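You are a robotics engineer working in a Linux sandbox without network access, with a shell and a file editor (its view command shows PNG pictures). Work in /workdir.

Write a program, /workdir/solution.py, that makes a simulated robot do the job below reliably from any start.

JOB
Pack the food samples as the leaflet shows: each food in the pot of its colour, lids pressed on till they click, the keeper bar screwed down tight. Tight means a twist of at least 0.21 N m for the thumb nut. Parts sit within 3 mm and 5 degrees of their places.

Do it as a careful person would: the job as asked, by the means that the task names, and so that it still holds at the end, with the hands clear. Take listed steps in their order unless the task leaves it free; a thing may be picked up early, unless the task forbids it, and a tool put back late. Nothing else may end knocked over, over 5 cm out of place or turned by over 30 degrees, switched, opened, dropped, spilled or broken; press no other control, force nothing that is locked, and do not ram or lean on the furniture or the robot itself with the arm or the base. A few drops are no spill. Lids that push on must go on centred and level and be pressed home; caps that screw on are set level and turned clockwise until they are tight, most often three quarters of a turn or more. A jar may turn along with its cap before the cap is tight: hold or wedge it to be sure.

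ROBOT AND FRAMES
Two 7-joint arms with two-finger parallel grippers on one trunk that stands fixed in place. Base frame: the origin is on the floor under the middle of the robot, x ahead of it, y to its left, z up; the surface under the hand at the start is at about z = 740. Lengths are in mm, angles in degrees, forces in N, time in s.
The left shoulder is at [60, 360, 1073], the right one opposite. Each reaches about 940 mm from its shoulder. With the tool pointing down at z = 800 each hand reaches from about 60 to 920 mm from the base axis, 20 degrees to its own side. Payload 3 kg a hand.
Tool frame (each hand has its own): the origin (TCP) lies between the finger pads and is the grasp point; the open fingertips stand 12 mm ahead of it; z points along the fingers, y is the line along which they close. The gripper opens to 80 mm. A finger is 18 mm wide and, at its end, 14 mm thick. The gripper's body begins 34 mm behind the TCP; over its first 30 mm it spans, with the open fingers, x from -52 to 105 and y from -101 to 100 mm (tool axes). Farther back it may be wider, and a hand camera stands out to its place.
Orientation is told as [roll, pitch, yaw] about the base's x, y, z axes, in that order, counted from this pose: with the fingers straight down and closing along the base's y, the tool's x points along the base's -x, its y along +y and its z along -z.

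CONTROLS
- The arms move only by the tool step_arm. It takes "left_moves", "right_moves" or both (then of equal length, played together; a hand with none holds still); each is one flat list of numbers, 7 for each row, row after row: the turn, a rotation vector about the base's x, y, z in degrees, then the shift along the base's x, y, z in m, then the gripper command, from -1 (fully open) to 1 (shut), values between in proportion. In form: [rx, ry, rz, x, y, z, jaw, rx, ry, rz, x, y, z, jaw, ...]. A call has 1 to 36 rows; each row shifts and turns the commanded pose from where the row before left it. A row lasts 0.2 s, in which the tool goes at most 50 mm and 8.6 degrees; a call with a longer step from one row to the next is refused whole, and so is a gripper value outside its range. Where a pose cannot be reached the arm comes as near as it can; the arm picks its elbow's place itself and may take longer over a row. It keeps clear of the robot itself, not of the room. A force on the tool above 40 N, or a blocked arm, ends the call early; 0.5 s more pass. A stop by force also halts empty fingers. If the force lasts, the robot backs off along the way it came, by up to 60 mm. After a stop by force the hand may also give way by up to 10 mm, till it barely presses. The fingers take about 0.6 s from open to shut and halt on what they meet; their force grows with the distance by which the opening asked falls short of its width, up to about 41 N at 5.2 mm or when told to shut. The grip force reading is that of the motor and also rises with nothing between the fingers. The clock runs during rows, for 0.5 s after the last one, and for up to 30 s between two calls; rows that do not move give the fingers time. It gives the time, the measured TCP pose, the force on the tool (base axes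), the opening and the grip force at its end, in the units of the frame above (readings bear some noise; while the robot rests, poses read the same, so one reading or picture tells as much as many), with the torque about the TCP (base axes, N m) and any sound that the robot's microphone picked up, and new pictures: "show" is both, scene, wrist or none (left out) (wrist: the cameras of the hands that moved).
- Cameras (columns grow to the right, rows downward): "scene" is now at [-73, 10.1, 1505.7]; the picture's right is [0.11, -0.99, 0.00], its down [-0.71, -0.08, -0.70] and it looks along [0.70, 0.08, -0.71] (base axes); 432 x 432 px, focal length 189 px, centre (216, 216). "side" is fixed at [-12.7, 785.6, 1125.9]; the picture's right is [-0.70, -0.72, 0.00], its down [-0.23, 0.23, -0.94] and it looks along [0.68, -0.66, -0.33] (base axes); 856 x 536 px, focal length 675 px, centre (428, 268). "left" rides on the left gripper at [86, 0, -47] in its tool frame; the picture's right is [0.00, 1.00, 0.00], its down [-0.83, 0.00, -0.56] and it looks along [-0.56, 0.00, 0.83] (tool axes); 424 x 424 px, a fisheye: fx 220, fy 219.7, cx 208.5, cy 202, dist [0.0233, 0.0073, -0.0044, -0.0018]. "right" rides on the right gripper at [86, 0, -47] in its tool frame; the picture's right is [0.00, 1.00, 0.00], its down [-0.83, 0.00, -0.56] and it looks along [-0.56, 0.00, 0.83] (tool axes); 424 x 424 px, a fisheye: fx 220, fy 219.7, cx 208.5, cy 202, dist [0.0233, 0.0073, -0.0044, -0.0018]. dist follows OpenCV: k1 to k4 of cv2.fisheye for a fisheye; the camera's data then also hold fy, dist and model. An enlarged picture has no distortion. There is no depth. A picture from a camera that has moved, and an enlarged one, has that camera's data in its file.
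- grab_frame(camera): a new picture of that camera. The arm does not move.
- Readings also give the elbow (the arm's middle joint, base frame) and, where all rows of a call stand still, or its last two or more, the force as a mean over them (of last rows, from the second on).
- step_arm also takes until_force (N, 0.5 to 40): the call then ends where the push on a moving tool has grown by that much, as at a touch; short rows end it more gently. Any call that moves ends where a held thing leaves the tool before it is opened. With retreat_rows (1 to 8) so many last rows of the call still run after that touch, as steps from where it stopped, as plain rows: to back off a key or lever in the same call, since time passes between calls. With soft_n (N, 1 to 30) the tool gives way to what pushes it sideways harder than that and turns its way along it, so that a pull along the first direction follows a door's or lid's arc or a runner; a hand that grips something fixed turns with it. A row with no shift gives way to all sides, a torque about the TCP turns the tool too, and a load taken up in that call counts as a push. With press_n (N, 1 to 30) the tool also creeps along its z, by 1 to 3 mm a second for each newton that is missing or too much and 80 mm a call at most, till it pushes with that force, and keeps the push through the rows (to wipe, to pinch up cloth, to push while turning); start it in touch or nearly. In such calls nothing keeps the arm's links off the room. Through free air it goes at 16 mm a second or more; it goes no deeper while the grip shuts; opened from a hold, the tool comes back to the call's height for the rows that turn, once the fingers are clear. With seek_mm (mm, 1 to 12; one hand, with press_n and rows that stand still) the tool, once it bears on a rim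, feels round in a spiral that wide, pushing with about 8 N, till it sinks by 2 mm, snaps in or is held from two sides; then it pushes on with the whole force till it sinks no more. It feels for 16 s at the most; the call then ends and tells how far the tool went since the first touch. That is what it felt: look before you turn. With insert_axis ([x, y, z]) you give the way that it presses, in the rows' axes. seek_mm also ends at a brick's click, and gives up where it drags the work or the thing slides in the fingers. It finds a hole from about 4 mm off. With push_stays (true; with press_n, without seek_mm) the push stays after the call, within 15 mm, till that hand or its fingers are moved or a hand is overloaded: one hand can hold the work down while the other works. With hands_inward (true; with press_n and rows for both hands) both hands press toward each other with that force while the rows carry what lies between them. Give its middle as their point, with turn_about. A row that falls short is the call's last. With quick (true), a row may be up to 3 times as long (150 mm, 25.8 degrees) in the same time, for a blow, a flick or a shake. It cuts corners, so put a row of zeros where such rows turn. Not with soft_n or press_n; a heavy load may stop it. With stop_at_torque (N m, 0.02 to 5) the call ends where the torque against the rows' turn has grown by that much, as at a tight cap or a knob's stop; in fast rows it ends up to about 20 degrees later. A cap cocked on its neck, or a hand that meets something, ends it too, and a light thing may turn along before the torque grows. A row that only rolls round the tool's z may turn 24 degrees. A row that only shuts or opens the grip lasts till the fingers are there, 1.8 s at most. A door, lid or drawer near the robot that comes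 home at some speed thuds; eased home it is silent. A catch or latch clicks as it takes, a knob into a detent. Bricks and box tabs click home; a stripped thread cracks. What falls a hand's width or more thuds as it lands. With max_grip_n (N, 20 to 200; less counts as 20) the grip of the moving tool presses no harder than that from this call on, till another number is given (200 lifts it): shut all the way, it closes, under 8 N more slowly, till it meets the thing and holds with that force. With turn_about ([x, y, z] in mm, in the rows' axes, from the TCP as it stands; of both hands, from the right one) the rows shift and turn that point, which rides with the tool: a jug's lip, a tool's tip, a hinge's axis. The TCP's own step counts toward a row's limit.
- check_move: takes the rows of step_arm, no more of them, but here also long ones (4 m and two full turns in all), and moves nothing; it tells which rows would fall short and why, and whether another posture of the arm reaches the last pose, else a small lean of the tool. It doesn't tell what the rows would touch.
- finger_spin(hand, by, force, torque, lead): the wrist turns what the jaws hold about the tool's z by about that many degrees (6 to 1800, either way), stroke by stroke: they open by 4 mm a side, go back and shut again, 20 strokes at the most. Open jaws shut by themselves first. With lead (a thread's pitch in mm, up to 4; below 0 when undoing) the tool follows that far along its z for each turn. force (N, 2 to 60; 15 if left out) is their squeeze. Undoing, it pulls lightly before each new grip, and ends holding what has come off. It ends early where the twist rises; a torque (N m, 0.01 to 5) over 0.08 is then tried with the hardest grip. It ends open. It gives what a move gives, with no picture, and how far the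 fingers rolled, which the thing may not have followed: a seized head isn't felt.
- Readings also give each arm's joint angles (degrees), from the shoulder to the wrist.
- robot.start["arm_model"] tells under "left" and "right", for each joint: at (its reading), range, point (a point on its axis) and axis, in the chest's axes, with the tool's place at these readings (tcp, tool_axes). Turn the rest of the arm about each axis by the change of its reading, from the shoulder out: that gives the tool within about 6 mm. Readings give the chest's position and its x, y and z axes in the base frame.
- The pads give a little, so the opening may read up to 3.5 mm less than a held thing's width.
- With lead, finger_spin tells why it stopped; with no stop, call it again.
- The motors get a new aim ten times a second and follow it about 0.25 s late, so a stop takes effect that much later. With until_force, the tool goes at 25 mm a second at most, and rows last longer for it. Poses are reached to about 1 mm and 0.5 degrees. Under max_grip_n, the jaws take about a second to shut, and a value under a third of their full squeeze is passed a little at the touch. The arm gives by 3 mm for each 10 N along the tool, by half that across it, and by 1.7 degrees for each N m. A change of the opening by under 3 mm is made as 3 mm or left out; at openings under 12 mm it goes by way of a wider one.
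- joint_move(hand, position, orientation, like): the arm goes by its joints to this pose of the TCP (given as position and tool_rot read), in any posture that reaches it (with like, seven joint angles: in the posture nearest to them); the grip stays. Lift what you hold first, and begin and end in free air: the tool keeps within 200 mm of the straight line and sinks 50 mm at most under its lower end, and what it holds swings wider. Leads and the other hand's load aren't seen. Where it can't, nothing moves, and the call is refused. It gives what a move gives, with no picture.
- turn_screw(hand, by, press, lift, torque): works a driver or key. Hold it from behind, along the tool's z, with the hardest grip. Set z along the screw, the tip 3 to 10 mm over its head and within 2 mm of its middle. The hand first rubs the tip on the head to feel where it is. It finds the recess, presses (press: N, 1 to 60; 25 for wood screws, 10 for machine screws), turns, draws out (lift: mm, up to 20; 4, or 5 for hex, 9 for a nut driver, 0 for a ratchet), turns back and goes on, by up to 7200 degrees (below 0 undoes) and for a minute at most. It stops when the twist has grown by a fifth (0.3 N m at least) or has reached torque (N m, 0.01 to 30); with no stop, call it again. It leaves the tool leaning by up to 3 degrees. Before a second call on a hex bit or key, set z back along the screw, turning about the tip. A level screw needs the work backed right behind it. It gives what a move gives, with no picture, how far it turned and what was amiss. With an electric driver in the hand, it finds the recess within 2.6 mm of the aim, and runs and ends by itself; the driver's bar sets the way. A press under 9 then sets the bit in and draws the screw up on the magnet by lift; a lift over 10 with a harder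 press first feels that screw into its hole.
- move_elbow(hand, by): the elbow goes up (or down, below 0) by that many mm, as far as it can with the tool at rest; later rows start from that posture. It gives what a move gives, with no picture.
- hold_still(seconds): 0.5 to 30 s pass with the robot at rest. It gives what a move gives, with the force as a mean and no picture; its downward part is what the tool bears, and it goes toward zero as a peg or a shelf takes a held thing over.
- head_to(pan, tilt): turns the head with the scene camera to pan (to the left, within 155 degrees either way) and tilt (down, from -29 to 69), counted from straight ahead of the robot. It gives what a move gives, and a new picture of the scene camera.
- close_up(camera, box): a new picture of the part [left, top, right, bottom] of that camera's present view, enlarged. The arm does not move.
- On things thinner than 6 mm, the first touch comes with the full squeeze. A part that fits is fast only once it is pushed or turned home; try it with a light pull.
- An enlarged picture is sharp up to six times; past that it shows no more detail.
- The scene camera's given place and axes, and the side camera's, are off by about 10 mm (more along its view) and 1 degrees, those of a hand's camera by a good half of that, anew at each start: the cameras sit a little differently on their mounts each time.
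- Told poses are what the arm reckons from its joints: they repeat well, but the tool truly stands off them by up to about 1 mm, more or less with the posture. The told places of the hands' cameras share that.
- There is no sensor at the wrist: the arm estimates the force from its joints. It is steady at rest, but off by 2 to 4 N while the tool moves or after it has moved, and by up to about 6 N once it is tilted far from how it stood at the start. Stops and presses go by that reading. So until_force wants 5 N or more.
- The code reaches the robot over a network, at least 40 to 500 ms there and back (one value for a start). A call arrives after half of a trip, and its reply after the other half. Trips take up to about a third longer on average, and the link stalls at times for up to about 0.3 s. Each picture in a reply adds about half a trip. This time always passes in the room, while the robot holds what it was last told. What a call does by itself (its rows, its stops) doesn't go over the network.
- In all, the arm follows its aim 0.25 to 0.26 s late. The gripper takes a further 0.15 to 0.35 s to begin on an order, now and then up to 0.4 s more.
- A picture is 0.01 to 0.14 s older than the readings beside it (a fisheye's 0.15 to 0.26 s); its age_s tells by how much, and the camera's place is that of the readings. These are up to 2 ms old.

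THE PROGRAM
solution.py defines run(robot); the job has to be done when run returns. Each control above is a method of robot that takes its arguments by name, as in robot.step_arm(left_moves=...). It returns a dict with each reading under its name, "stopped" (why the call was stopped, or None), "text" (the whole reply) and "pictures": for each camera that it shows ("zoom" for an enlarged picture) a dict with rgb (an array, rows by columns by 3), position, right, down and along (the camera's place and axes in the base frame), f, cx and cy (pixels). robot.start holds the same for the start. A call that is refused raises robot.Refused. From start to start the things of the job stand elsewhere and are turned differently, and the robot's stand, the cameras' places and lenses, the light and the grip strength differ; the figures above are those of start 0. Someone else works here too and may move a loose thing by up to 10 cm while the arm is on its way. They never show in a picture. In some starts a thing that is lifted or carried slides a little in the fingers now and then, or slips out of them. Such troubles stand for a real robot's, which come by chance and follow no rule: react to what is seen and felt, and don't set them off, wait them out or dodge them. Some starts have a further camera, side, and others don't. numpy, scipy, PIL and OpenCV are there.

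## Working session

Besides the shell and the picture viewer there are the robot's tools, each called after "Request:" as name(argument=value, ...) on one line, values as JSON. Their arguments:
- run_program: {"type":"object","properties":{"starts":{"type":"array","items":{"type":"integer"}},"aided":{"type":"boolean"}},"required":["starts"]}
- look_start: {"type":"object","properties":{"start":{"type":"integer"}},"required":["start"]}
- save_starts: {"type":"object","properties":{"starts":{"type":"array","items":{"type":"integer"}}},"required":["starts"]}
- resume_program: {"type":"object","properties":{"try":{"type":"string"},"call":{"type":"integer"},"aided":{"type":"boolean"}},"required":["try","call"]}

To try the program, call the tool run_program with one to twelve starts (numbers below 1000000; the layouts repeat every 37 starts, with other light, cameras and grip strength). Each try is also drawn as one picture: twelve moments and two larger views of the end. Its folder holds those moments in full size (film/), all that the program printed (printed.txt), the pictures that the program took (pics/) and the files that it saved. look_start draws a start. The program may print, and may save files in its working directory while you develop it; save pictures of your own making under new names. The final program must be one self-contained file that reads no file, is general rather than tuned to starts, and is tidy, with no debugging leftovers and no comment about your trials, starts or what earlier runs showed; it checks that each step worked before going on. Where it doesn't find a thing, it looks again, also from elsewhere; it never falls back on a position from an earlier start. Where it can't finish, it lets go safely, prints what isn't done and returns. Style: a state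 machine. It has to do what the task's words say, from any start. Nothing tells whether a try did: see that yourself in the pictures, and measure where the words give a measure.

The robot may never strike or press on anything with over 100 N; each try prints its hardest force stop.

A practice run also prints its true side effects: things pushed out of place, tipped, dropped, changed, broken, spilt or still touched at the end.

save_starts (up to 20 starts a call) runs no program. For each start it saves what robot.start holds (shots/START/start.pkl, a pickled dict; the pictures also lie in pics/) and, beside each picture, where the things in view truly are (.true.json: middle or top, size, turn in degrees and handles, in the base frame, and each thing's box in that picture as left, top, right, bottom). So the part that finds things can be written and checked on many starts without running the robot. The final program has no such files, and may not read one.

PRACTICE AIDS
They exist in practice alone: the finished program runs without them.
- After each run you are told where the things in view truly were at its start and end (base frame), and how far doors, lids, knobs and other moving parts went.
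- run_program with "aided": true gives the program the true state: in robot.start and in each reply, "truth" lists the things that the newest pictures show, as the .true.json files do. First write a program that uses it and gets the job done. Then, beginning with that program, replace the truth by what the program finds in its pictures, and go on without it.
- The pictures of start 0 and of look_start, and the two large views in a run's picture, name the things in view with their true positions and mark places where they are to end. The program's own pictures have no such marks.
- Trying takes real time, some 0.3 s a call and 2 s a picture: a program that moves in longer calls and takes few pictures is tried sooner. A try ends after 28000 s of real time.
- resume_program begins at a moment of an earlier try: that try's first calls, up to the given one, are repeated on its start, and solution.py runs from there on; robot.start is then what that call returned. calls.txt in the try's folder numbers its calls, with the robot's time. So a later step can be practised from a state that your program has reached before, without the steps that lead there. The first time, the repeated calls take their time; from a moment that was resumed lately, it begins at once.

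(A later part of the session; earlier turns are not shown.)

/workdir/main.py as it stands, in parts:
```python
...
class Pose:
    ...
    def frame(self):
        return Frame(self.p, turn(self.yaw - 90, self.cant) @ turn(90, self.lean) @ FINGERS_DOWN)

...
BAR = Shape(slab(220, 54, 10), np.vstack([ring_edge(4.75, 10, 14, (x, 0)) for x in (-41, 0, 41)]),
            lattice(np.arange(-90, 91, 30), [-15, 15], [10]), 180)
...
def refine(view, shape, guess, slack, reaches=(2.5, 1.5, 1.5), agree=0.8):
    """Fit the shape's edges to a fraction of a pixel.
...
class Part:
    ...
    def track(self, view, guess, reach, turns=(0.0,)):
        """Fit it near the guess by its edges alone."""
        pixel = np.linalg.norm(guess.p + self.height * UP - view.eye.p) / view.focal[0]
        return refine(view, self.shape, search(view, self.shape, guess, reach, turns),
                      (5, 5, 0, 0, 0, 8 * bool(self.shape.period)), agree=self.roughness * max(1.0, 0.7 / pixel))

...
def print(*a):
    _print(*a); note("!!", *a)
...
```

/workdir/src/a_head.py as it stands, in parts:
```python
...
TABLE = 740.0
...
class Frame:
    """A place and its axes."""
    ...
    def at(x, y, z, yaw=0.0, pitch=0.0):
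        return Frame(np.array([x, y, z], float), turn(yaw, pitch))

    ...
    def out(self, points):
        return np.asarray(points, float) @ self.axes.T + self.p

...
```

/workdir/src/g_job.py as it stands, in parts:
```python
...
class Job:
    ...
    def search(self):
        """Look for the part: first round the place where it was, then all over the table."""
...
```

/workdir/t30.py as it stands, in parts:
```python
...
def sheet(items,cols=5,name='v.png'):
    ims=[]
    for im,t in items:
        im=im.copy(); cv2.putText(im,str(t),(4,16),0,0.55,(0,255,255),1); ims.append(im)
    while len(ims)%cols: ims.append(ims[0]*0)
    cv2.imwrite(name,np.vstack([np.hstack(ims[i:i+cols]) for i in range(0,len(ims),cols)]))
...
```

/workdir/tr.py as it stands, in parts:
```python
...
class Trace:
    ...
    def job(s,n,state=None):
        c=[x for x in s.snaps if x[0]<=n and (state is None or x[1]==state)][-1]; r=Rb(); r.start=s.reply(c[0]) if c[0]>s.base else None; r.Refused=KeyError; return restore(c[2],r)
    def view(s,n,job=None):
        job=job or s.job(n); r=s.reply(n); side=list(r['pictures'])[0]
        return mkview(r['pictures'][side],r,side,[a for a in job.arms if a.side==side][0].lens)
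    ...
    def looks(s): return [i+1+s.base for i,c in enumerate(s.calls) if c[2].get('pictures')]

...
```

```bash
cd /workdir; cat t30.py; grep -n "" runs/059_start170/log.txt | sed -n '/keeper bar/,$p' | cut -c1-220 | head -120
```

```text
from tr import *
def crop(v,p,half=45,k=4):
    c=v.project(np.array([p],float))[0].round().astype(int); im=np.pad(np.clip(v.rgb,0,255).astype(np.uint8)[...,::-1],((half,half),(half,half),(0,0)))
    return cv2.resize(im[c[1]:c[1]+2*half,c[0]:c[0]+2*half],(300,300),interpolation=cv2.INTER_CUBIC)
def sheet(items,cols=5,name='v.png'):
    ims=[]
    for im,t in items:
        im=im.copy(); cv2.putText(im,str(t),(4,16),0,0.55,(0,255,255),1); ims.append(im)
    while len(ims)%cols: ims.append(ims[0]*0)
    cv2.imwrite(name,np.vstack([np.hstack(ims[i:i+cols]) for i in range(0,len(ims),cols)]))
if __name__=='__main__':
    T=Trace('045_start98'); it=[(crop(T.view(n),p,h),n) for n,p,h in [(506,(583,545,747),60),(508,(583,545,747),90),(521,(660,528,747),45),(527,(660,528,747),60),(529,(660,528,747),90)]]
    T=Trace('045_start79'); it+=[(crop(T.view(n),p,h),n) for n,p,h in [(73,(859,337,762),55),(75,(859,337,762),55),(77,(859,337,762),55),(79,(859,337,762),55),(81,(859,337,762),55),(83,(859,337,762),55),(85,(859,337,762),70),(87,(859,337,762),100),(102,(791,380,762),70),(104,(791,380,762),100)]]
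    sheet(it)
429:   [477] plan keeper bar 0 right 7.86 <[ 697. -238.  768.] y106 l0> <[567.  89. 811.] y90 l0> None
430:   [480] score 1.00
431:   [480] sight keeper bar [ 696.62 -237.49  752.  ] [0. 0. 0.] 105.74 True
432:[480] GRASP  t=844
433:   [482] support 1.00 91
434:   [482] sight keeper bar [ 696.56 -237.27  752.  ] [-0.06  0.22  0.  ] 105.77 True
435:   [485] gripped 53.90 54.00 35.90 [ 0.04 -0.73 -0.1 ]
436:   [486] held [-0.68  0.68 15.41] [-0.88 -0.2   0.  ] -0.00 0.98 82
437:[488] CARRY  t=858
438:   [489] << step_arm stopped in row 1 (right hand): the held thing left the tool; the commanded pose is now the measured one
439:   [489] !! carry: the right hand has lost what it held
440:[489] RECOVER  t=858
441:[493] CHOOSE ('bar', None) t=864
442:[493] SEARCH  t=864
443:   [499] lost keeper bar 0:[ 649. -244.  752.] y123 1.07 0:[ 703. -316.  740.] y124 0.37
444:   [499] make out keeper bar 3 0:[ 650. -246.  752.] y123 0.247 0:[ 650. -246.  752.] y-57 0.239
445:[499] APPROACH  t=876
446:   [499] plan keeper bar 0 right 8.04 <[ 650. -246.  768.] y-57 l0> <[567.  89. 811.] y90 l0> None
447:   [501] score 0.68
448:   [501] sight keeper bar [ 650.26 -245.3   752.  ] [-0.02 -0.02  0.  ] 122.62 True
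449:[501] GRASP  t=881
450:   [503] support 0.59 90
451:   [503] sight keeper bar [ 649.5  -243.82  752.  ] [-0.77  1.48  0.  ] 122.76 True
452:   [506] gripped 53.50 54.00 35.90 [ 0.7   0.32 -0.5 ]
453:   [507] held [ 2.31 -0.03 15.  ] [-0.58  2.21  0.  ] -0.11 0.51 81
454:[509] CARRY  t=894
455:   [511] in hand [-0.22  0.23  0.11] 0.03 0.95 0.94 84 53.50
456:   [511] carrier 4 [-1.39  1.    0.  ] -0.50 0.71 158
457:[511] SEAT  t=900
458:   [513] << step_arm stopped in row 2 (right hand): the force on the tool changed by as much as was asked; the commanded pose now lies on the row's line, as far along as the tool got
459:   [513] !! seat: something is in the way of the keeper bar
460:[513] RECOVER  t=903
461:[515] CARRY  t=906
462:   [517] in hand [-0.1   0.46  0.08] 0.07 0.95 0.94 84 53.50
463:[517] SET_DOWN  t=909
464:   [519] << step_arm stopped in row 3 (right hand): the force on the tool changed by as much as was asked; the commanded pose now lies on the row's line, as far along as the tool got
465:   [519] set down 13.39 [ 1.3  1.7 -1.1]
466:   [520] released [ 1.2  1.6 -0.8] 69.60 
467:[522] APPROACH  t=919
468:   [522] plan keeper bar 0 right 21.73 <[ 730. -201.  757.] y123 l12> <[565.  92. 813.] y90 l12> None
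469:   [524] score 0.56
470:   [524] sight keeper bar [ 728.03 -197.17  752.  ] [0.22 0.62 0.  ] 123.32 True
471:[524] GRASP  t=921
472:   [526] support 0.44 98
473:   [526] sight keeper bar [ 728.21 -197.07  752.  ] [0.18 0.1  0.  ] 123.80 False
474:   [526] !! grasp: the keeper bar is not where it was
475:[526] RECOVER  t=926
476:[529] CHOOSE ('bar', None) t=930
477:[529] SEARCH  t=930
478:   [535] lost keeper bar 0:[ 727. -199.  752.] y119 1.04
479:   [535] make out keeper bar 3 0:[ 726. -198.  752.] y119 0.228 0:[ 726. -198.  752.] y-61 0.236
480:[535] APPROACH  t=943
481:   [535] plan keeper bar 0 right 20.99 <[ 726. -198.  768.] y-61 l0> <[474. 310. 756.] y-16 l0> [474. 310. 740.]
482:   [537] score 0.50
483:   [537] sight keeper bar [ 727.58 -197.59  752.  ] [ 0. -0.  0.] 121.77 True
484:[537] GRASP  t=949
485:   [539] support 0.41 90
486:   [539] sight keeper bar [ 726.04 -195.34  752.  ] [-1.54  2.24  0.  ] 120.90 False
487:   [539] !! grasp: the keeper bar is not where it was
488:[539] RECOVER  t=954
489:[542] CHOOSE ('bar', None) t=958
490:[542] SEARCH  t=958
491:   [548] lost keeper bar 0:[ 727. -199.  752.] y119 1.04
492:   [548] make out keeper bar 3 0:[ 726. -197.  752.] y119 0.226 0:[ 726. -197.  752.] y-61 0.230
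493:[548] APPROACH  t=970
494:   [548] plan keeper bar 0 right 22.80 <[ 726. -199.  769.] y-61 l12> <[565.  92. 813.] y90 l12> None
495:   [550] score 0.60
496:   [550] sight keeper bar [ 727.48 -197.02  752.  ] [-0.11  0.25  0.  ] 121.89 True
497:[550] GRASP  t=977
498:   [552] support 0.44 98
499:   [552] sight keeper bar [ 726.34 -195.87  752.  ] [-1.15  1.15  0.  ] 121.34 False
500:   [552] !! grasp: the keeper bar is not where it was
501:[552] RECOVER  t=982
502:[555] CHOOSE ('bar', None) t=986
503:[555] SEARCH  t=986
504:   [561] lost keeper bar 0:[ 732. -201.  740.] y122 1.05
505:   [561] make out keeper bar 3 0:[ 733. -195.  740.] y120 0.139 0:[ 732. -196.  740.] y-60 0.144
506:[561] APPROACH  t=998
507:   [561] plan keeper bar 0 right 22.93 <[ 732. -196.  756.] y120 l0> <[442. 310. 756.] y165 l0> [442. 310. 740.]
508:   [563] score 0.59
509:   [563] sight keeper bar [ 728.49 -198.76  752.  ] [ 0.01 -0.    0.  ] 122.42 True
510:[563] GRASP  t=1008
511:   [565] support 0.57 91
512:   [565] sight keeper bar [ 729.22 -200.3   752.  ] [ 0.73 -1.54  0.  ] 122.68 True
513:   [568] gripped 53.50 54.00 35.70 [-0.32 -0.9   0.4 ]
514:   [569] held [ 1.02  0.69 15.9 ] [-0.38 -2.09  0.  ] 0.36 0.61 83
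515:[571] CARRY  t=1020
516:   [573] in hand [ 0.41 -0.13 -0.44] 0.13 0.60 0.52 83 53.50
517:[573] SET_DOWN  t=1025
518:   [575] << step_arm stopped in row 7 (right hand): the force on the tool changed by as much as was asked; the commanded pose now lies on the row's line, as far along as the tool got
519:   [575] set down 3.50 [ 0.5  0.6 -2.4]
520:   [576] released [ 0.5  1.  -2.8] 69.50 
521:[578] APPROACH  t=1036
522:   [578] plan keeper bar 0 left 6.81 <[442. 310. 756.] y-15 l0> <[565.  90. 811.] y-90 l0> None
523:   [579] << move_elbow None right hand out of reach, approached as far as the arm can: row 1
524:   [581] << move_elbow None left hand out of reach, approached as far as the arm can: row 1
525:   [583] score 0.92
526:   [583] sight keeper bar [436.74 311.89 740.  ] [-0. -0.  0.] 165.23 True
527:[583] GRASP  t=1047
528:   [585] support 0.41 90
529:   [585] sight keeper bar [439.15 306.92 740.  ] [ 2.41 -4.98  0.  ] 165.34 False
530:   [585] !! grasp: the keeper bar is not where it was
531:[585] RECOVER  t=1053
532:[588] CHOOSE ('bar', None) t=1056
533:[588] SEARCH  t=1056
534:   [594] lost keeper bar 0:[487. 294. 740.] y165 1.29 0:[566. 273. 740.] y165 0.26
535:   [599] << move_elbow None left hand out of reach, approached as far as the arm can: row 1
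536:   [601] make out keeper bar 6 0:[487. 294. 740.] y165 0.338 0:[487. 294. 740.] y-15 0.343
537:[601] APPROACH  t=1083
538:   [601] plan keeper bar 0 left 7.09 <[487. 294. 756.] y-15 l0> <[565.  90. 811.] y-90 l0> None
539:   [603] score 1.00
540:   [603] sight keeper bar [487.32 293.86 740.  ] [-0.  0.  0.] 165.31 True
541:[603] GRASP  t=1087
542:   [605] support 0.99 90
543:   [605] sight keeper bar [487.45 293.83 740.  ] [ 0.12 -0.03  0.  ] 165.31 True
544:   [608] gripped 53.90 54.00 36.40 [-0.35 -0.13 -0.2 ]
545:   [609] held [-0.23  0.22 15.3 ] [-0.03 -0.04  0.  ] 0.05 0.94 81
546:[611] CARRY  t=1100
547:   [613] in hand [-0.27 -0.29 -0.25] 0.04 0.99 0.95 81 53.90
548:   [613] carrier 4 [-0.   -0.69  0.  ] 0.92 0.51 113
```

```bash
cd /workdir; cat tr.py; cat > t60.py <<'E'
from t30 import *
T=Trace('059_start170')
print([n for n in T.looks() if 476<n<612])
it=[]
for n in [n for n in T.looks() if 476<n<612][:20]:
    v=T.view(n); im=np.clip(v.rgb,0,255).astype(np.uint8)[...,::-1]
    it.append((cv2.resize(im,(340,340)),n))
sheet(it,5)
E
python3 t60.py; cat src/d_shapes.py
```

```text
from off import *
import main
class Rb: pass
def load(run):
    d=sorted(glob.glob(f'/workdir/runs/{run}*'),key=len)[0]; calls,snaps,base=pickle.load(open(d+'/trace.pkl','rb')); return d,calls,snaps,base
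class Trace:
    def __init__(s,run): s.d,s.calls,s.snaps,s.base=load(run); f=sorted((x for x in glob.glob(s.d+'/pics/*.png')),key=lambda x:int(os.path.basename(x).split('_')[0])); L=s.looks(); s.files=dict(zip(L,f[max(len(f)-len(L),0):]))
    def reply(s,n):
        r=dict(s.calls[n-1-s.base][2]); r['pictures']={c:{**p,'rgb':cv2.imread(s.files[n])[...,::-1]} for c,p in r.get('pictures',{}).items()}; return r
    def job(s,n,state=None):
        c=[x for x in s.snaps if x[0]<=n and (state is None or x[1]==state)][-1]; r=Rb(); r.start=s.reply(c[0]) if c[0]>s.base else None; r.Refused=KeyError; return restore(c[2],r)
    def view(s,n,job=None):
        job=job or s.job(n); r=s.reply(n); side=list(r['pictures'])[0]
        return mkview(r['pictures'][side],r,side,[a for a in job.arms if a.side==side][0].lens)
    def spots(s):
        n=[n for n,st,_ in s.snaps if st=='CHOOSE'][0]; j=s.job(n,'CHOOSE'); j.bench.find_spots([s.view(k,j) for k in s.looks()[:6]]); return j.bench.spots
    def looks(s): return [i+1+s.base for i,c in enumerate(s.calls) if c[2].get('pictures')]

def full(v,k=1.0): return cv2.resize(np.clip(v.rgb,0,255).astype(np.uint8)[...,::-1],None,fx=k,fy=k,interpolation=cv2.INTER_CUBIC)
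[477, 480, 482, 486, 495, 497, 499, 501, 503, 507, 511, 517, 524, 526, 531, 533, 535, 537, 539, 544, 546, 548, 550, 552, 557, 559, 561, 563, 565, 569, 573, 583, 585, 590, 592, 594, 596, 598, 601, 603, 605, 609]

# ---------------------------------------------------------------- the parts

NO_EDGES = np.zeros((0, 6))
CARRIER_TOP, WELL_FLOOR, POT_FLOOR, POT_RIM = 24.0, 7.0, 11.0, 52.0      # above the table
LID_SEAT, BAR_SEAT, PIN_TOP, STUD_TOP = 43.0, 56.0, 71.0, 84.0
TRAY_FLOOR, BAR_RESTS = 4.0, 12.0
CARRIER_SIZE = (250.0, 188.0)
WELLS = {"orange": (82, 46), "brown": (0, 46), "white": (-82, 46),
         "red": (82, -46), "green": (0, -46), "yellow": (-82, -46)}


def lathe(*profile):
    return np.vstack([ring(radius, z, 48) for radius, z in profile])


def lump(length, width, height, power):
    """A rounded box: power 2 is an ellipsoid, higher powers have sharper corners."""
    around, up = np.radians(lattice(np.arange(0, 360, 7.5), np.arange(-82.5, 83, 15))).T
    rays = np.stack([np.cos(up) * np.cos(around), np.cos(up) * np.sin(around), np.sin(up)], 1)
    points = rays / np.linalg.norm(rays, power, axis=1, keepdims=True)
    return (points + UP) * [length / 2, width / 2, height / 2]


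def slab(length, width, height):
    return lattice(np.linspace(-length / 2, length / 2, 23), [-width / 2, 0, width / 2], [0, height])


@dataclass(frozen=True, eq=False)
class Shape:
    """The look of a part; its origin lies under its middle."""
    hull: np.ndarray            # points whose convex hull is its silhouette
    marks: np.ndarray           # edges on its top face
    skin: np.ndarray            # points at which its colour shows
    period: float = 0.0         # turn after which it looks the same; 0 if it is round
    pitch: float = 0.0          # how far its top is tipped toward x
    under: np.ndarray = field(default_factory=NO_EDGES.copy)     # edges on its underside

    @property
    def size(self):
        return np.ptp(self.hull, axis=0)

    @property
    def middle(self):
        return (self.hull.min(0) + self.hull.max(0)) / 2

    @property
    def axis(self):
        return turn(0, self.pitch)[:, 2]

    def edges(self, eye, count=56):
        """Its edges as seen from eye, all in its own frame."""
        if not len(self.hull):
            return self.marks
        rays = self.hull - eye
        ahead = unit(np.clip(0, rays.min(0), rays.max(0)))
        shadow = rays @ np.linalg.svd([ahead])[2][1:].T / np.maximum(rays @ ahead, 1.0)[:, None]
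        loop = self.hull[cv2.convexHull(shadow.astype(np.float32), returnPoints=False).ravel()]
        legs = np.roll(loop, -1, 0) - loop
        lengths = np.linalg.norm(np.cross(legs, unit(loop - eye)), axis=1)
        run = (np.arange(count) + 0.5) / count * lengths.sum()
        leg = np.searchsorted(np.cumsum(lengths), run)
        share = 1 - (np.cumsum(lengths)[leg] - run) / lengths[leg]
        silhouette = np.hstack([loop[leg] + share[:, None] * legs[leg], unit(legs[leg])])
        return np.vstack([silhouette, self.marks[unit(eye - self.marks[:, :3]) @ self.axis > 0.2],
                          self.under[unit(eye - self.under[:, :3]) @ self.axis < -0.4]])


@lru_cache(maxsize=None)
def tipped(shape, pitch):
    """The shape of a round part that has fallen: at pitch 90 it lies on its side, at 180 on its head."""
    if not pitch:
        return shape
    axes = turn(0, pitch)
    hull = (shape.hull - shape.middle) @ axes.T
    lift = (shape.hull[:, 2].min() * (pitch == 180) - hull[:, 2].min()) * UP
    hull, body = hull + lift, Frame(lift - axes @ shape.middle, axes)
    marks, under = (np.hstack([body.out(edges[:, :3]), edges[:, 3:] @ axes.T]) for edges in (shape.marks, shape.under))
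    skin = shape.skin * [1.08, 1.08, 1] if pitch == 180 else ring(0.3, 0.9, 16) * np.ptp(hull, axis=0)
    return Shape(hull, marks, skin, 360 * (pitch < 180), pitch, under)


def carrier_marks():
    z = CARRIER_TOP
    marks = [line_edge((x, -90, z), (x, 90, z), 20) for x in (-125, 125)]
    for x, y in WELLS.values():
        side = np.sign(y)
        marks += [ring_edge(25.8, z, 28, (x, y)),
                  line_edge((x - 32, side * 75.5, z), (x + 32, side * 75.5, z), 12)]
        marks += [line_edge((end, side * 78, z), (end, side * 91, z), 4) for end in (x - 33.2, x + 33.2)]
    return np.vstack(marks)


def food_shape(hull, period=0.0):
    return Shape(hull, NO_EDGES, ring(0.28 * np.ptp(hull[:, 1]), 0.85 * hull[:, 2].max(), 16), period)


CARRIER = Shape(np.zeros((0, 3)), carrier_marks(), np.zeros((0, 3)), 360)
POT = Shape(lathe((24.9, 1), (24.9, 43.2)), ring_edge(21.5, 45, 40), np.vstack([ring(7, 45, 6), ring(15, 45, 14)]))
LID = Shape(lathe((28.6, 0.8), (28.6, 12.2)), ring_edge(21, 12.2, 40), ring(24.8, 13, 24),
            under=np.vstack([ring_edge(20.7, 10.8, 40), ring_edge(25.6, 1.0, 12)]))
NUT = Shape(lathe((15, 4), (15, 15.5)), ring_edge(4, 16, 14), ring(9.5, 16, 16))
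BAR = Shape(slab(220, 54, 10), np.vstack([ring_edge(4.75, 10, 14, (x, 0)) for x in (-41, 0, 41)]),
            lattice(np.arange(-90, 91, 30), [-15, 15], [10]), 180)
FOODS = {"orange": ("carrot", food_shape(lathe((13, 2), (13.3, 20.7)))),
         "brown": ("chicken", food_shape(lump(29.5, 24.8, 23.5, 2.75), 180)),
         "white": ("rice", food_shape(lump(30, 30, 24.7, 2.45))),
         "red": ("watermelon", food_shape(lump(23.3, 23.3, 22.5, 13), 90)),
         "green": ("chayote", food_shape(lump(23.4, 23.4, 21.5, 12), 90)),
         "yellow": ("corn", food_shape(lathe((15.2, 2.5), (15.2, 19))))}


# ---------------------------------------------------------------- measuring

Fit = namedtuple("Fit", "frame support count")      # support: share of the seen edge points that agree


def edges_of(view, shape, frame):
    local = shape.edges(frame.into(view.eye.p))
    return local[:, :3], frame.out(local[:, :3]), local[:, 3:] @ frame.axes.T


def nudged(frame, change):
    return frame @ Frame(change[:3], Rotation.from_rotvec(change[3:6], degrees=True).as_matrix())


def best_backed(views, shape, guess, reach, turns=(0.0,), depths=(0.0,), blur=1.0):
    """The frame near the guess at which the shape's edges are best backed by these pictures, and how well."""
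    step = 1.2 * blur * min(np.linalg.norm(guess.p - view.eye.p) / view.focal[0] for view in views)
    shifts = lattice(spread(reach, step), spread(reach, step), depths)
    shifts = shifts[np.hypot(shifts[:, 0], shifts[:, 1]) < reach + step] @ guess.axes.T
    best, found = -1.0, guess
    for angle in turns:
        frame, score = Frame(guess.p, guess.axes @ turn(angle)), 0.0
        for view in views:
            _, points, tangents = edges_of(view, shape, frame)
            backing, seen = view.edge_score(points, tangents, shifts, blur)
            score = score + backing / (seen + 0.3 * len(points)) / len(views)
        if score.max() > best:
            best, found = score.max(), frame.moved(shifts[score.argmax()])
    return found, best


def search(view, *terms, **options):
    return best_backed([view], *terms, **options)[0]


def refine(view, shape, guess, slack, reaches=(2.5, 1.5, 1.5), agree=0.8):
    """Fit the shape's edges to a fraction of a pixel.

    slack: how far it may be off in its own x, y, z, roll, pitch and yaw; 0 keeps that one fixed.
    """
    slack = np.array(slack, float)
    basis, state = np.diag(slack)[slack > 0], np.zeros((slack > 0).sum())
    for reach in reaches:
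        local, points, tangents = edges_of(view, shape, nudged(guess, state @ basis))
        found, normals, contrast = view.edges(points, tangents, reach)
        clear = contrast > 5

        def misses(values):
            pixels = view.project(nudged(guess, values @ basis).out(local[clear]))
            return np.concatenate([((pixels - found[clear]) * normals[clear]).sum(1), 0.3 * values])

        result = least_squares(misses, state, loss="cauchy", f_scale=reach / 4, max_nfev=25)
        state = result.x
    count = int((contrast > 0).sum())
    agreeing = (np.abs(result.fun[:clear.sum()]) < agree).sum()
    return Fit(nudged(guess, state @ basis), agreeing / max(count, 0.3 * len(local)), count)


def calibrate(lens, views, fits):
    """Solve the camera's mounting error from views of the carrier, each with its own fit of it.

    Returns the carrier's frame and the median miss in pixels.
    """
    def carrier(values):
        return Frame.at(values[0], values[1], TABLE, values[2])

    state = np.array([*fits[0].p[:2], fits[0].yaw, *lens.error])
    doubt = np.array([15, 15, 15, 0.7, 0.7, 0.7, 0.4])
    for reach in (2.0, 2.0, 1.5):
        seen = []
        for view, frame in zip(views, fits):
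            local, points, tangents = edges_of(view, CARRIER, frame)
            found, normals, contrast = view.edges(points, tangents, reach)
            seen.append([rows[contrast > 8] for rows in (local, found, normals)])

        def misses(values):
            parts = []
            for view, (local, found, normals) in zip(views, seen):
                view.mount(values[3:])
                parts.append(((view.project(carrier(values).out(local)) - found) * normals).sum(1))
            return np.concatenate(parts + [0.6 * values[3:] / doubt])

        for scale in (4.0, 0.4):
            state = least_squares(misses, state, loss="cauchy", f_scale=scale).x
        miss = float(np.median(np.abs(misses(state))))
        fits = [carrier(state)] * len(views)
    lens.error = state[3:]
    return carrier(state), miss
```

View /workdir/v.png

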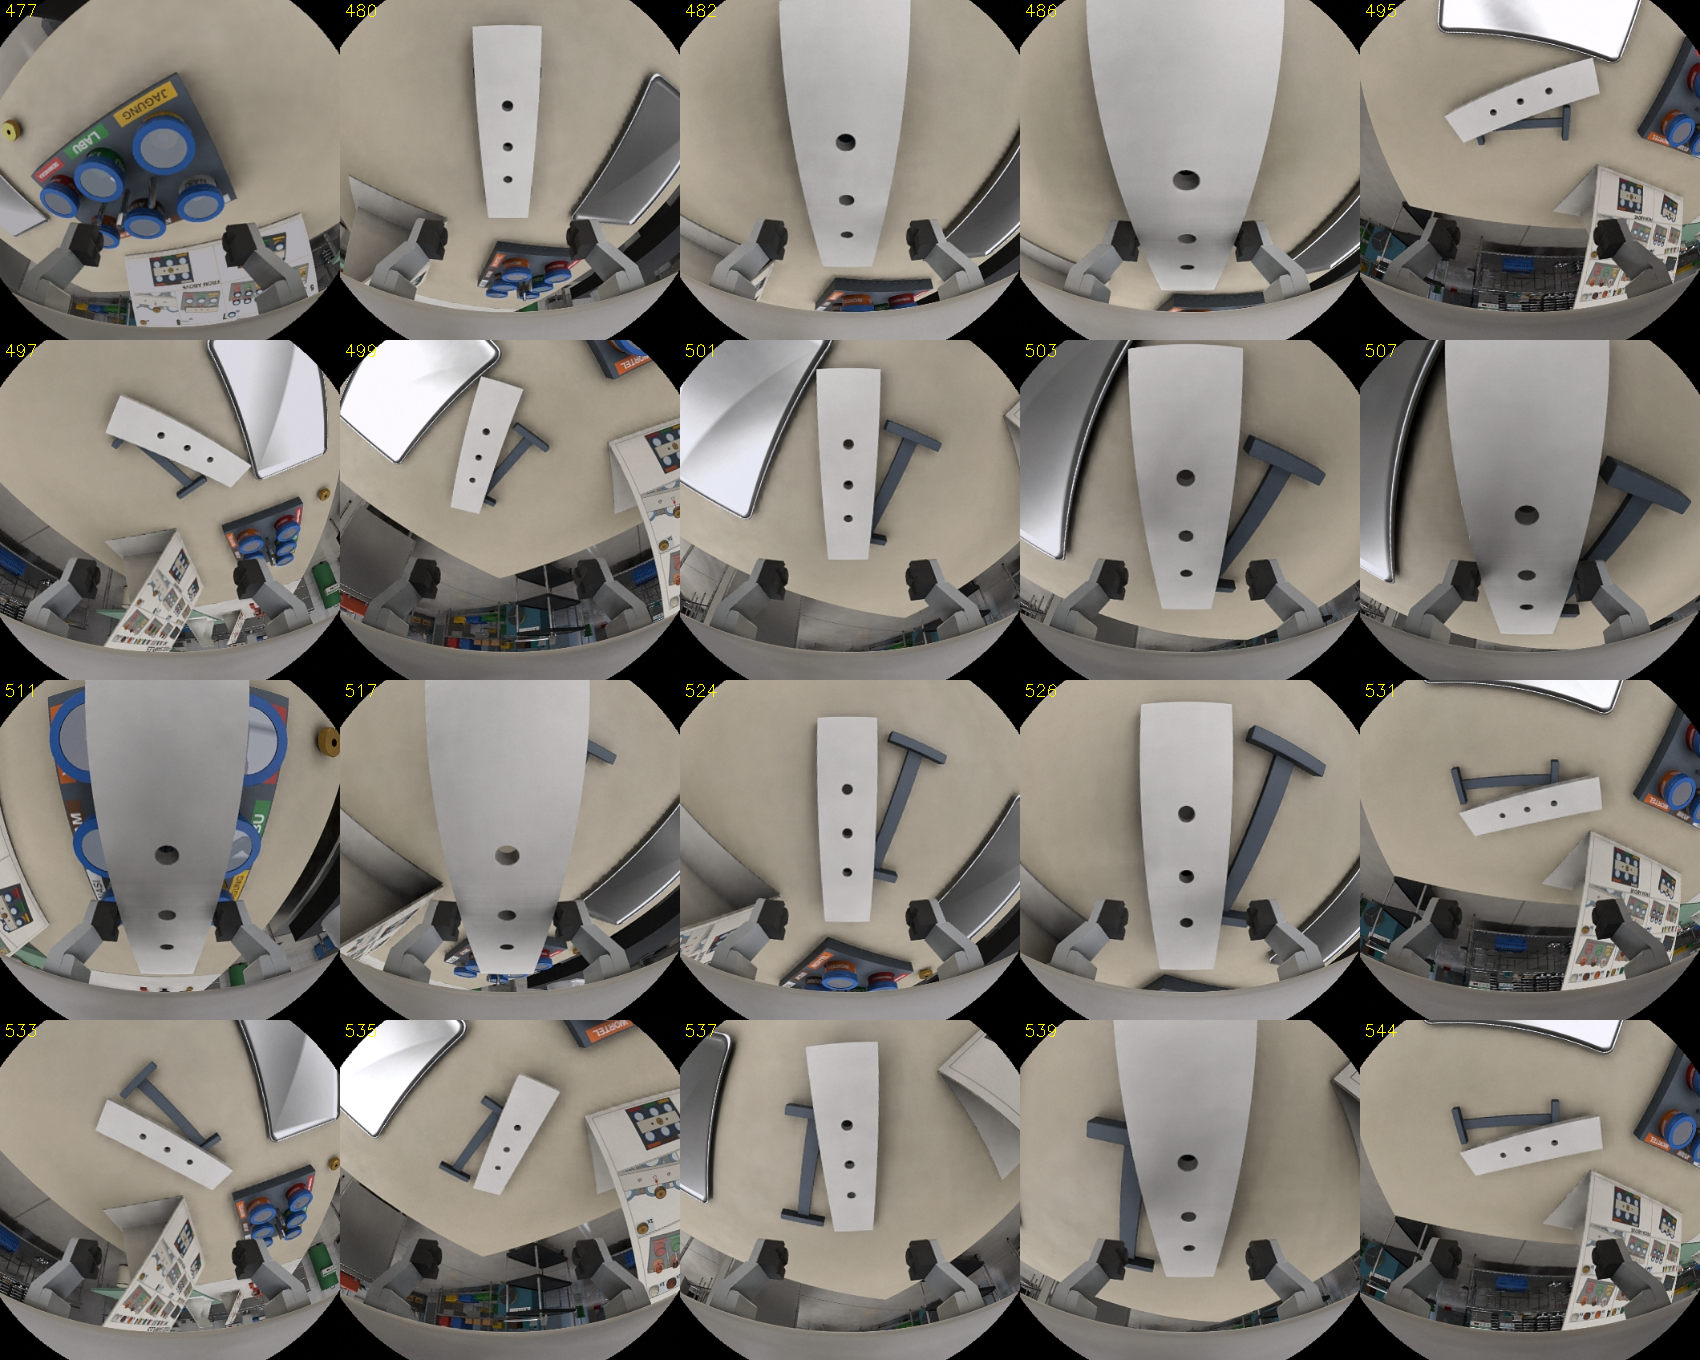

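```bash
cd /workdir; grep -n "BAR_RESTS\|\.stand" src/*.py; cat > t61.py <<'E'
from t30 import *
import time
T=Trace('059_start170')
for n,sn in [(480,480),(482,480),(486,480),(495,499),(497,499),(499,499),(501,501),(503,501),(507,501),(524,524),(526,524),(537,537),(539,537),(550,550),(552,550),(563,563),(565,563),(569,563),(583,583),(585,583),(603,603),(605,603)]:
    j=T.job(sn); v=T.view(n,j); b=j.bench.bar; g=b.frame
    f=b.track(v,g,4)
    t=time.time(); out=[]
    for pitch in (-4,4):
        gg=Frame.at(*g.p[:2],TABLE+7.5,g.yaw,pitch)
        f2=refine(v,BAR,search(v,BAR,gg,8,(-2,0,2)),(5,5,2,3,2,8))
        out.append(f"{f2.support:.2f} {f2.frame.p.round(1)} y{f2.frame.yaw:.1f} tilt{np.degrees(f2.frame.axes[2,:2]).round(1)}")
    print(n,f"{f.support:.2f}",f.frame.p.round(1),'|',' | '.join(out),round(time.time()-t,2))
E
python3 t61.py; cat src/a_head.py | sed -n 1,104p
```

```text
src/d_shapes.py:7:TRAY_FLOOR, BAR_RESTS = 4.0, 12.0
src/e_bench.py:242:        self.carrier = self.leaflet = self.tray = self.stand = None
src/e_bench.py:320:            return [TABLE + BAR_RESTS, TABLE]
src/e_bench.py:496:        if self.bar.frame and self.bar.frame.p[2] == TABLE + BAR_RESTS:
src/e_bench.py:497:            self.stand = self.bar.frame
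src/e_bench.py:512:        if self.stand:
src/e_bench.py:513:            clouds.append(self.stand.out(np.vstack([lattice([-76, -66, 66, 76], spread(30, 10), [0]),
480 1.00 [ 696.6 -237.5  752. ] | 1.00 [ 696.5 -237.3  751.5] y105.7 tilt[0.1 0.3] | 1.00 [ 696.5 -237.3  751.5] y105.7 tilt[0.1 0.3] 0.04
482 1.00 [ 696.6 -237.3  752. ] | 1.00 [ 696.6 -237.3  752. ] y105.7 tilt[0.2 0.1] | 0.47 [ 695.2 -238.4  747.2] y107.1 tilt[-4.7  2.7] 0.06
486 0.98 [ 695.7 -237.5  752. ] | 0.65 [ 694.7 -235.4  751. ] y104.8 tilt[2.3 4. ] | 0.48 [ 693.3 -237.6  747.5] y107.9 tilt[-4.   1.7] 0.09
495 0.64 [ 649.  -247.5  752. ] | 0.80 [ 651.6 -247.3  747.4] y122.7 tilt[-3.6 -0. ] | 0.83 [ 651.6 -247.4  747.4] y122.7 tilt[-3.6 -0. ] 0.04
497 0.57 [ 649.3 -248.1  752. ] | 0.79 [ 652.5 -243.4  740.9] y124.4 tilt[-0.3 -4.1] | 0.81 [ 651.4 -246.9  746.8] y122.8 tilt[-3.7 -0.1] 0.05
499 0.77 [ 649.  -244.4  752. ] | 1.00 [ 651.4 -247.6  746.5] y122.5 tilt[-4.   0.1] | 1.00 [ 651.4 -247.6  746.5] y122.5 tilt[-4.   0.1] 0.04
501 0.70 [ 650.3 -245.3  752. ] | 0.83 [ 649.6 -246.1  751.4] y122.8 tilt[-1.6  5.7] | 1.00 [ 651.8 -247.5  747.5] y122.6 tilt[-4.  -0.2] 0.04
503 0.59 [ 649.5 -243.8  752. ] | 0.51 [ 650.3 -245.5  748.5] y124.6 tilt[2.8 1.6] | 1.00 [ 651.9 -247.4  747.5] y122.6 tilt[-4. -0.] 0.08
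507 0.48 [ 648.9 -241.6  752. ] | 0.49 [ 650.9 -244.1  748. ] y124.2 tilt[0.  6.3] | 0.98 [ 652.5 -246.8  747.6] y122.4 tilt[-4. -0.] 0.09
524 0.56 [ 728.  -197.2  752. ] | 1.00 [ 727.  -196.4  748.8] y122.5 tilt[ 4.9 -0.2] | 0.61 [ 728.8 -197.5  751.6] y123.8 tilt[-1.6 -6.3] 0.06
526 0.44 [ 728.2 -197.1  752. ] | 1.00 [ 726.9 -196.6  749. ] y122.5 tilt[ 4.9 -0.2] | 0.43 [ 727.3 -198.1  747.6] y124.9 tilt[-4.8  2.1] 0.09
537 0.50 [ 727.6 -197.6  752. ] | 1.00 [ 727.6 -196.7  748.7] y122.5 tilt[ 4.6 -0.1] | 1.00 [ 727.6 -196.7  748.7] y122.5 tilt[ 4.6 -0.1] 0.07
539 0.41 [ 726.  -195.3  752. ] | 1.00 [ 727.7 -196.2  749. ] y122.5 tilt[ 4.6 -0.2] | 0.41 [ 727.9 -193.5  744.7] y119.5 tilt[-3.8  1.5] 0.06
550 0.58 [ 727.6 -197.3  752. ] | 1.00 [ 727.7 -196.6  748.7] y122.5 tilt[ 4.5 -0.3] | 1.00 [ 727.7 -196.6  748.7] y122.5 tilt[ 4.6 -0.2] 0.07
552 0.44 [ 726.3 -195.9  752. ] | 1.00 [ 727.9 -196.8  748.8] y122.5 tilt[ 4.5 -0.1] | 0.41 [ 729.5 -198.8  748.1] y120.0 tilt[-6.  -2.5] 0.08
563 0.59 [ 728.5 -198.8  752. ] | 1.00 [ 727.1 -196.5  748.8] y122.5 tilt[4.9 0.2] | 0.72 [ 729.4 -198.   752.6] y122.9 tilt[ 1.6 -6.8] 0.05
565 0.57 [ 729.2 -200.3  752. ] | 1.00 [ 727.2 -196.7  749. ] y122.5 tilt[ 4.9 -0.2] | 0.50 [ 726.4 -196.6  748.1] y124.8 tilt[-3.8  4.6] 0.08
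569 0.61 [ 728.8 -202.4  752. ] | 1.00 [ 725.9 -197.5  749.2] y122.5 tilt[ 4.9 -0. ] | 0.33 [ 727.3 -203.   748.8] y124.2 tilt[-2.9  2.4] 0.09
583 0.99 [436.7 311.9 740. ] | 1.00 [436.6 312.  740.4] y165.2 tilt[-0.1 -0.6] | 1.00 [436.6 312.  740.4] y165.2 tilt[-0.1 -0.6] 0.08
585 0.41 [439.1 306.9 740. ] | 0.61 [447.4 304.7 740.5] y165.3 tilt[-0.1  0.2] | 0.27 [439.  306.6 747.3] y163.0 tilt[-4.3  0.2] 0.1
603 1.00 [487.3 293.9 740. ] | 1.00 [487.3 293.9 740.2] y165.3 tilt[-0.  -0.5] | 1.00 [487.3 293.9 740.2] y165.3 tilt[-0.1 -0.6] 0.09
605 0.99 [487.4 293.8 740. ] | 1.00 [487.  293.9 740.3] y165.3 tilt[-0.1 -0.3] | 0.49 [486.1 292.  746.3] y163.1 tilt[-5.2  4.1] 0.13
"""Pack the food samples as the leaflet shows.

Order of work: six pots into the carrier, each food into the pot of its colour, six lids,
the keeper bar, the thumb nut.  Lengths are in mm, angles in degrees, forces in N.
"""
from collections import namedtuple
from contextlib import suppress
from dataclasses import dataclass, field, replace
from enum import Enum, auto
from functools import cached_property, lru_cache
from itertools import product

import cv2
import numpy as np
from scipy.optimize import least_squares
from scipy.spatial.transform import Rotation

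TABLE = 740.0
UP = np.array([0.0, 0.0, 1.0])


class Trouble(Exception):
    """A step did not work out; the job recovers and tries it again."""


# ---------------------------------------------------------------- geometry

def turn(yaw, pitch=0.0):
    """Rotation by pitch about y, then by yaw about z."""
    a, b = np.radians([yaw, pitch])
    ca, sa, cb, sb = np.cos(a), np.sin(a), np.cos(b), np.sin(b)
    return np.array([[ca * cb, -sa, ca * sb], [sa * cb, ca, sa * sb], [-sb, 0.0, cb]])


def wrap(angle, period=360.0):
    return (angle + period / 2) % period - period / 2


def unit(vectors):
    return vectors / np.maximum(np.linalg.norm(vectors, axis=-1, keepdims=True), 1e-9)


def apart(a, b):
    """Horizontal distance."""
    return float(np.hypot(a[0] - b[0], a[1] - b[1]))


def lattice(*axes):
    return np.stack(np.meshgrid(*axes, indexing="ij"), -1).reshape(-1, len(axes)).astype(float)


def spread(reach, step):
    count = int(round(reach / step))
    return np.arange(-count, count + 1) * step


def ring(radius, z, count=32, centre=(0.0, 0.0)):
    a = (np.arange(count) + 0.5) * 2 * np.pi / count
    return np.stack([centre[0] + radius * np.cos(a), centre[1] + radius * np.sin(a),
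                     np.full(count, float(z))], 1)


def ring_edge(radius, z, count=32, centre=(0.0, 0.0)):
    """Rows of (point, tangent) along a level circle."""
    points = ring(radius, z, count, centre)
    return np.hstack([points, np.cross(UP, points - [*centre, z]) / radius])


def line_edge(a, b, count):
    """Rows of (point, tangent) along a straight edge."""
    a, b = np.array(a, float), np.array(b, float)
    share = (np.arange(count)[:, None] + 0.5) / count
    return np.hstack([a + share * (b - a), np.tile(unit(b - a), (count, 1))])


@dataclass(frozen=True, eq=False)
class Frame:
    """A place and its axes."""
    p: np.ndarray
    axes: np.ndarray

    @staticmethod
    def at(x, y, z, yaw=0.0, pitch=0.0):
        return Frame(np.array([x, y, z], float), turn(yaw, pitch))

    @property
    def yaw(self):
        return float(np.degrees(np.arctan2(-self.axes[0, 1], self.axes[1, 1])))

    def out(self, points):
        return np.asarray(points, float) @ self.axes.T + self.p

    def into(self, points):
        return (np.asarray(points, float) - self.p) @ self.axes

    def moved(self, shift):
        return Frame(self.p + shift, self.axes)

    def __matmul__(self, inner):
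        return Frame(self.out(inner.p), self.axes @ inner.axes)

    def inverse(self):
        return Frame(-self.p @ self.axes, self.axes.T)
```

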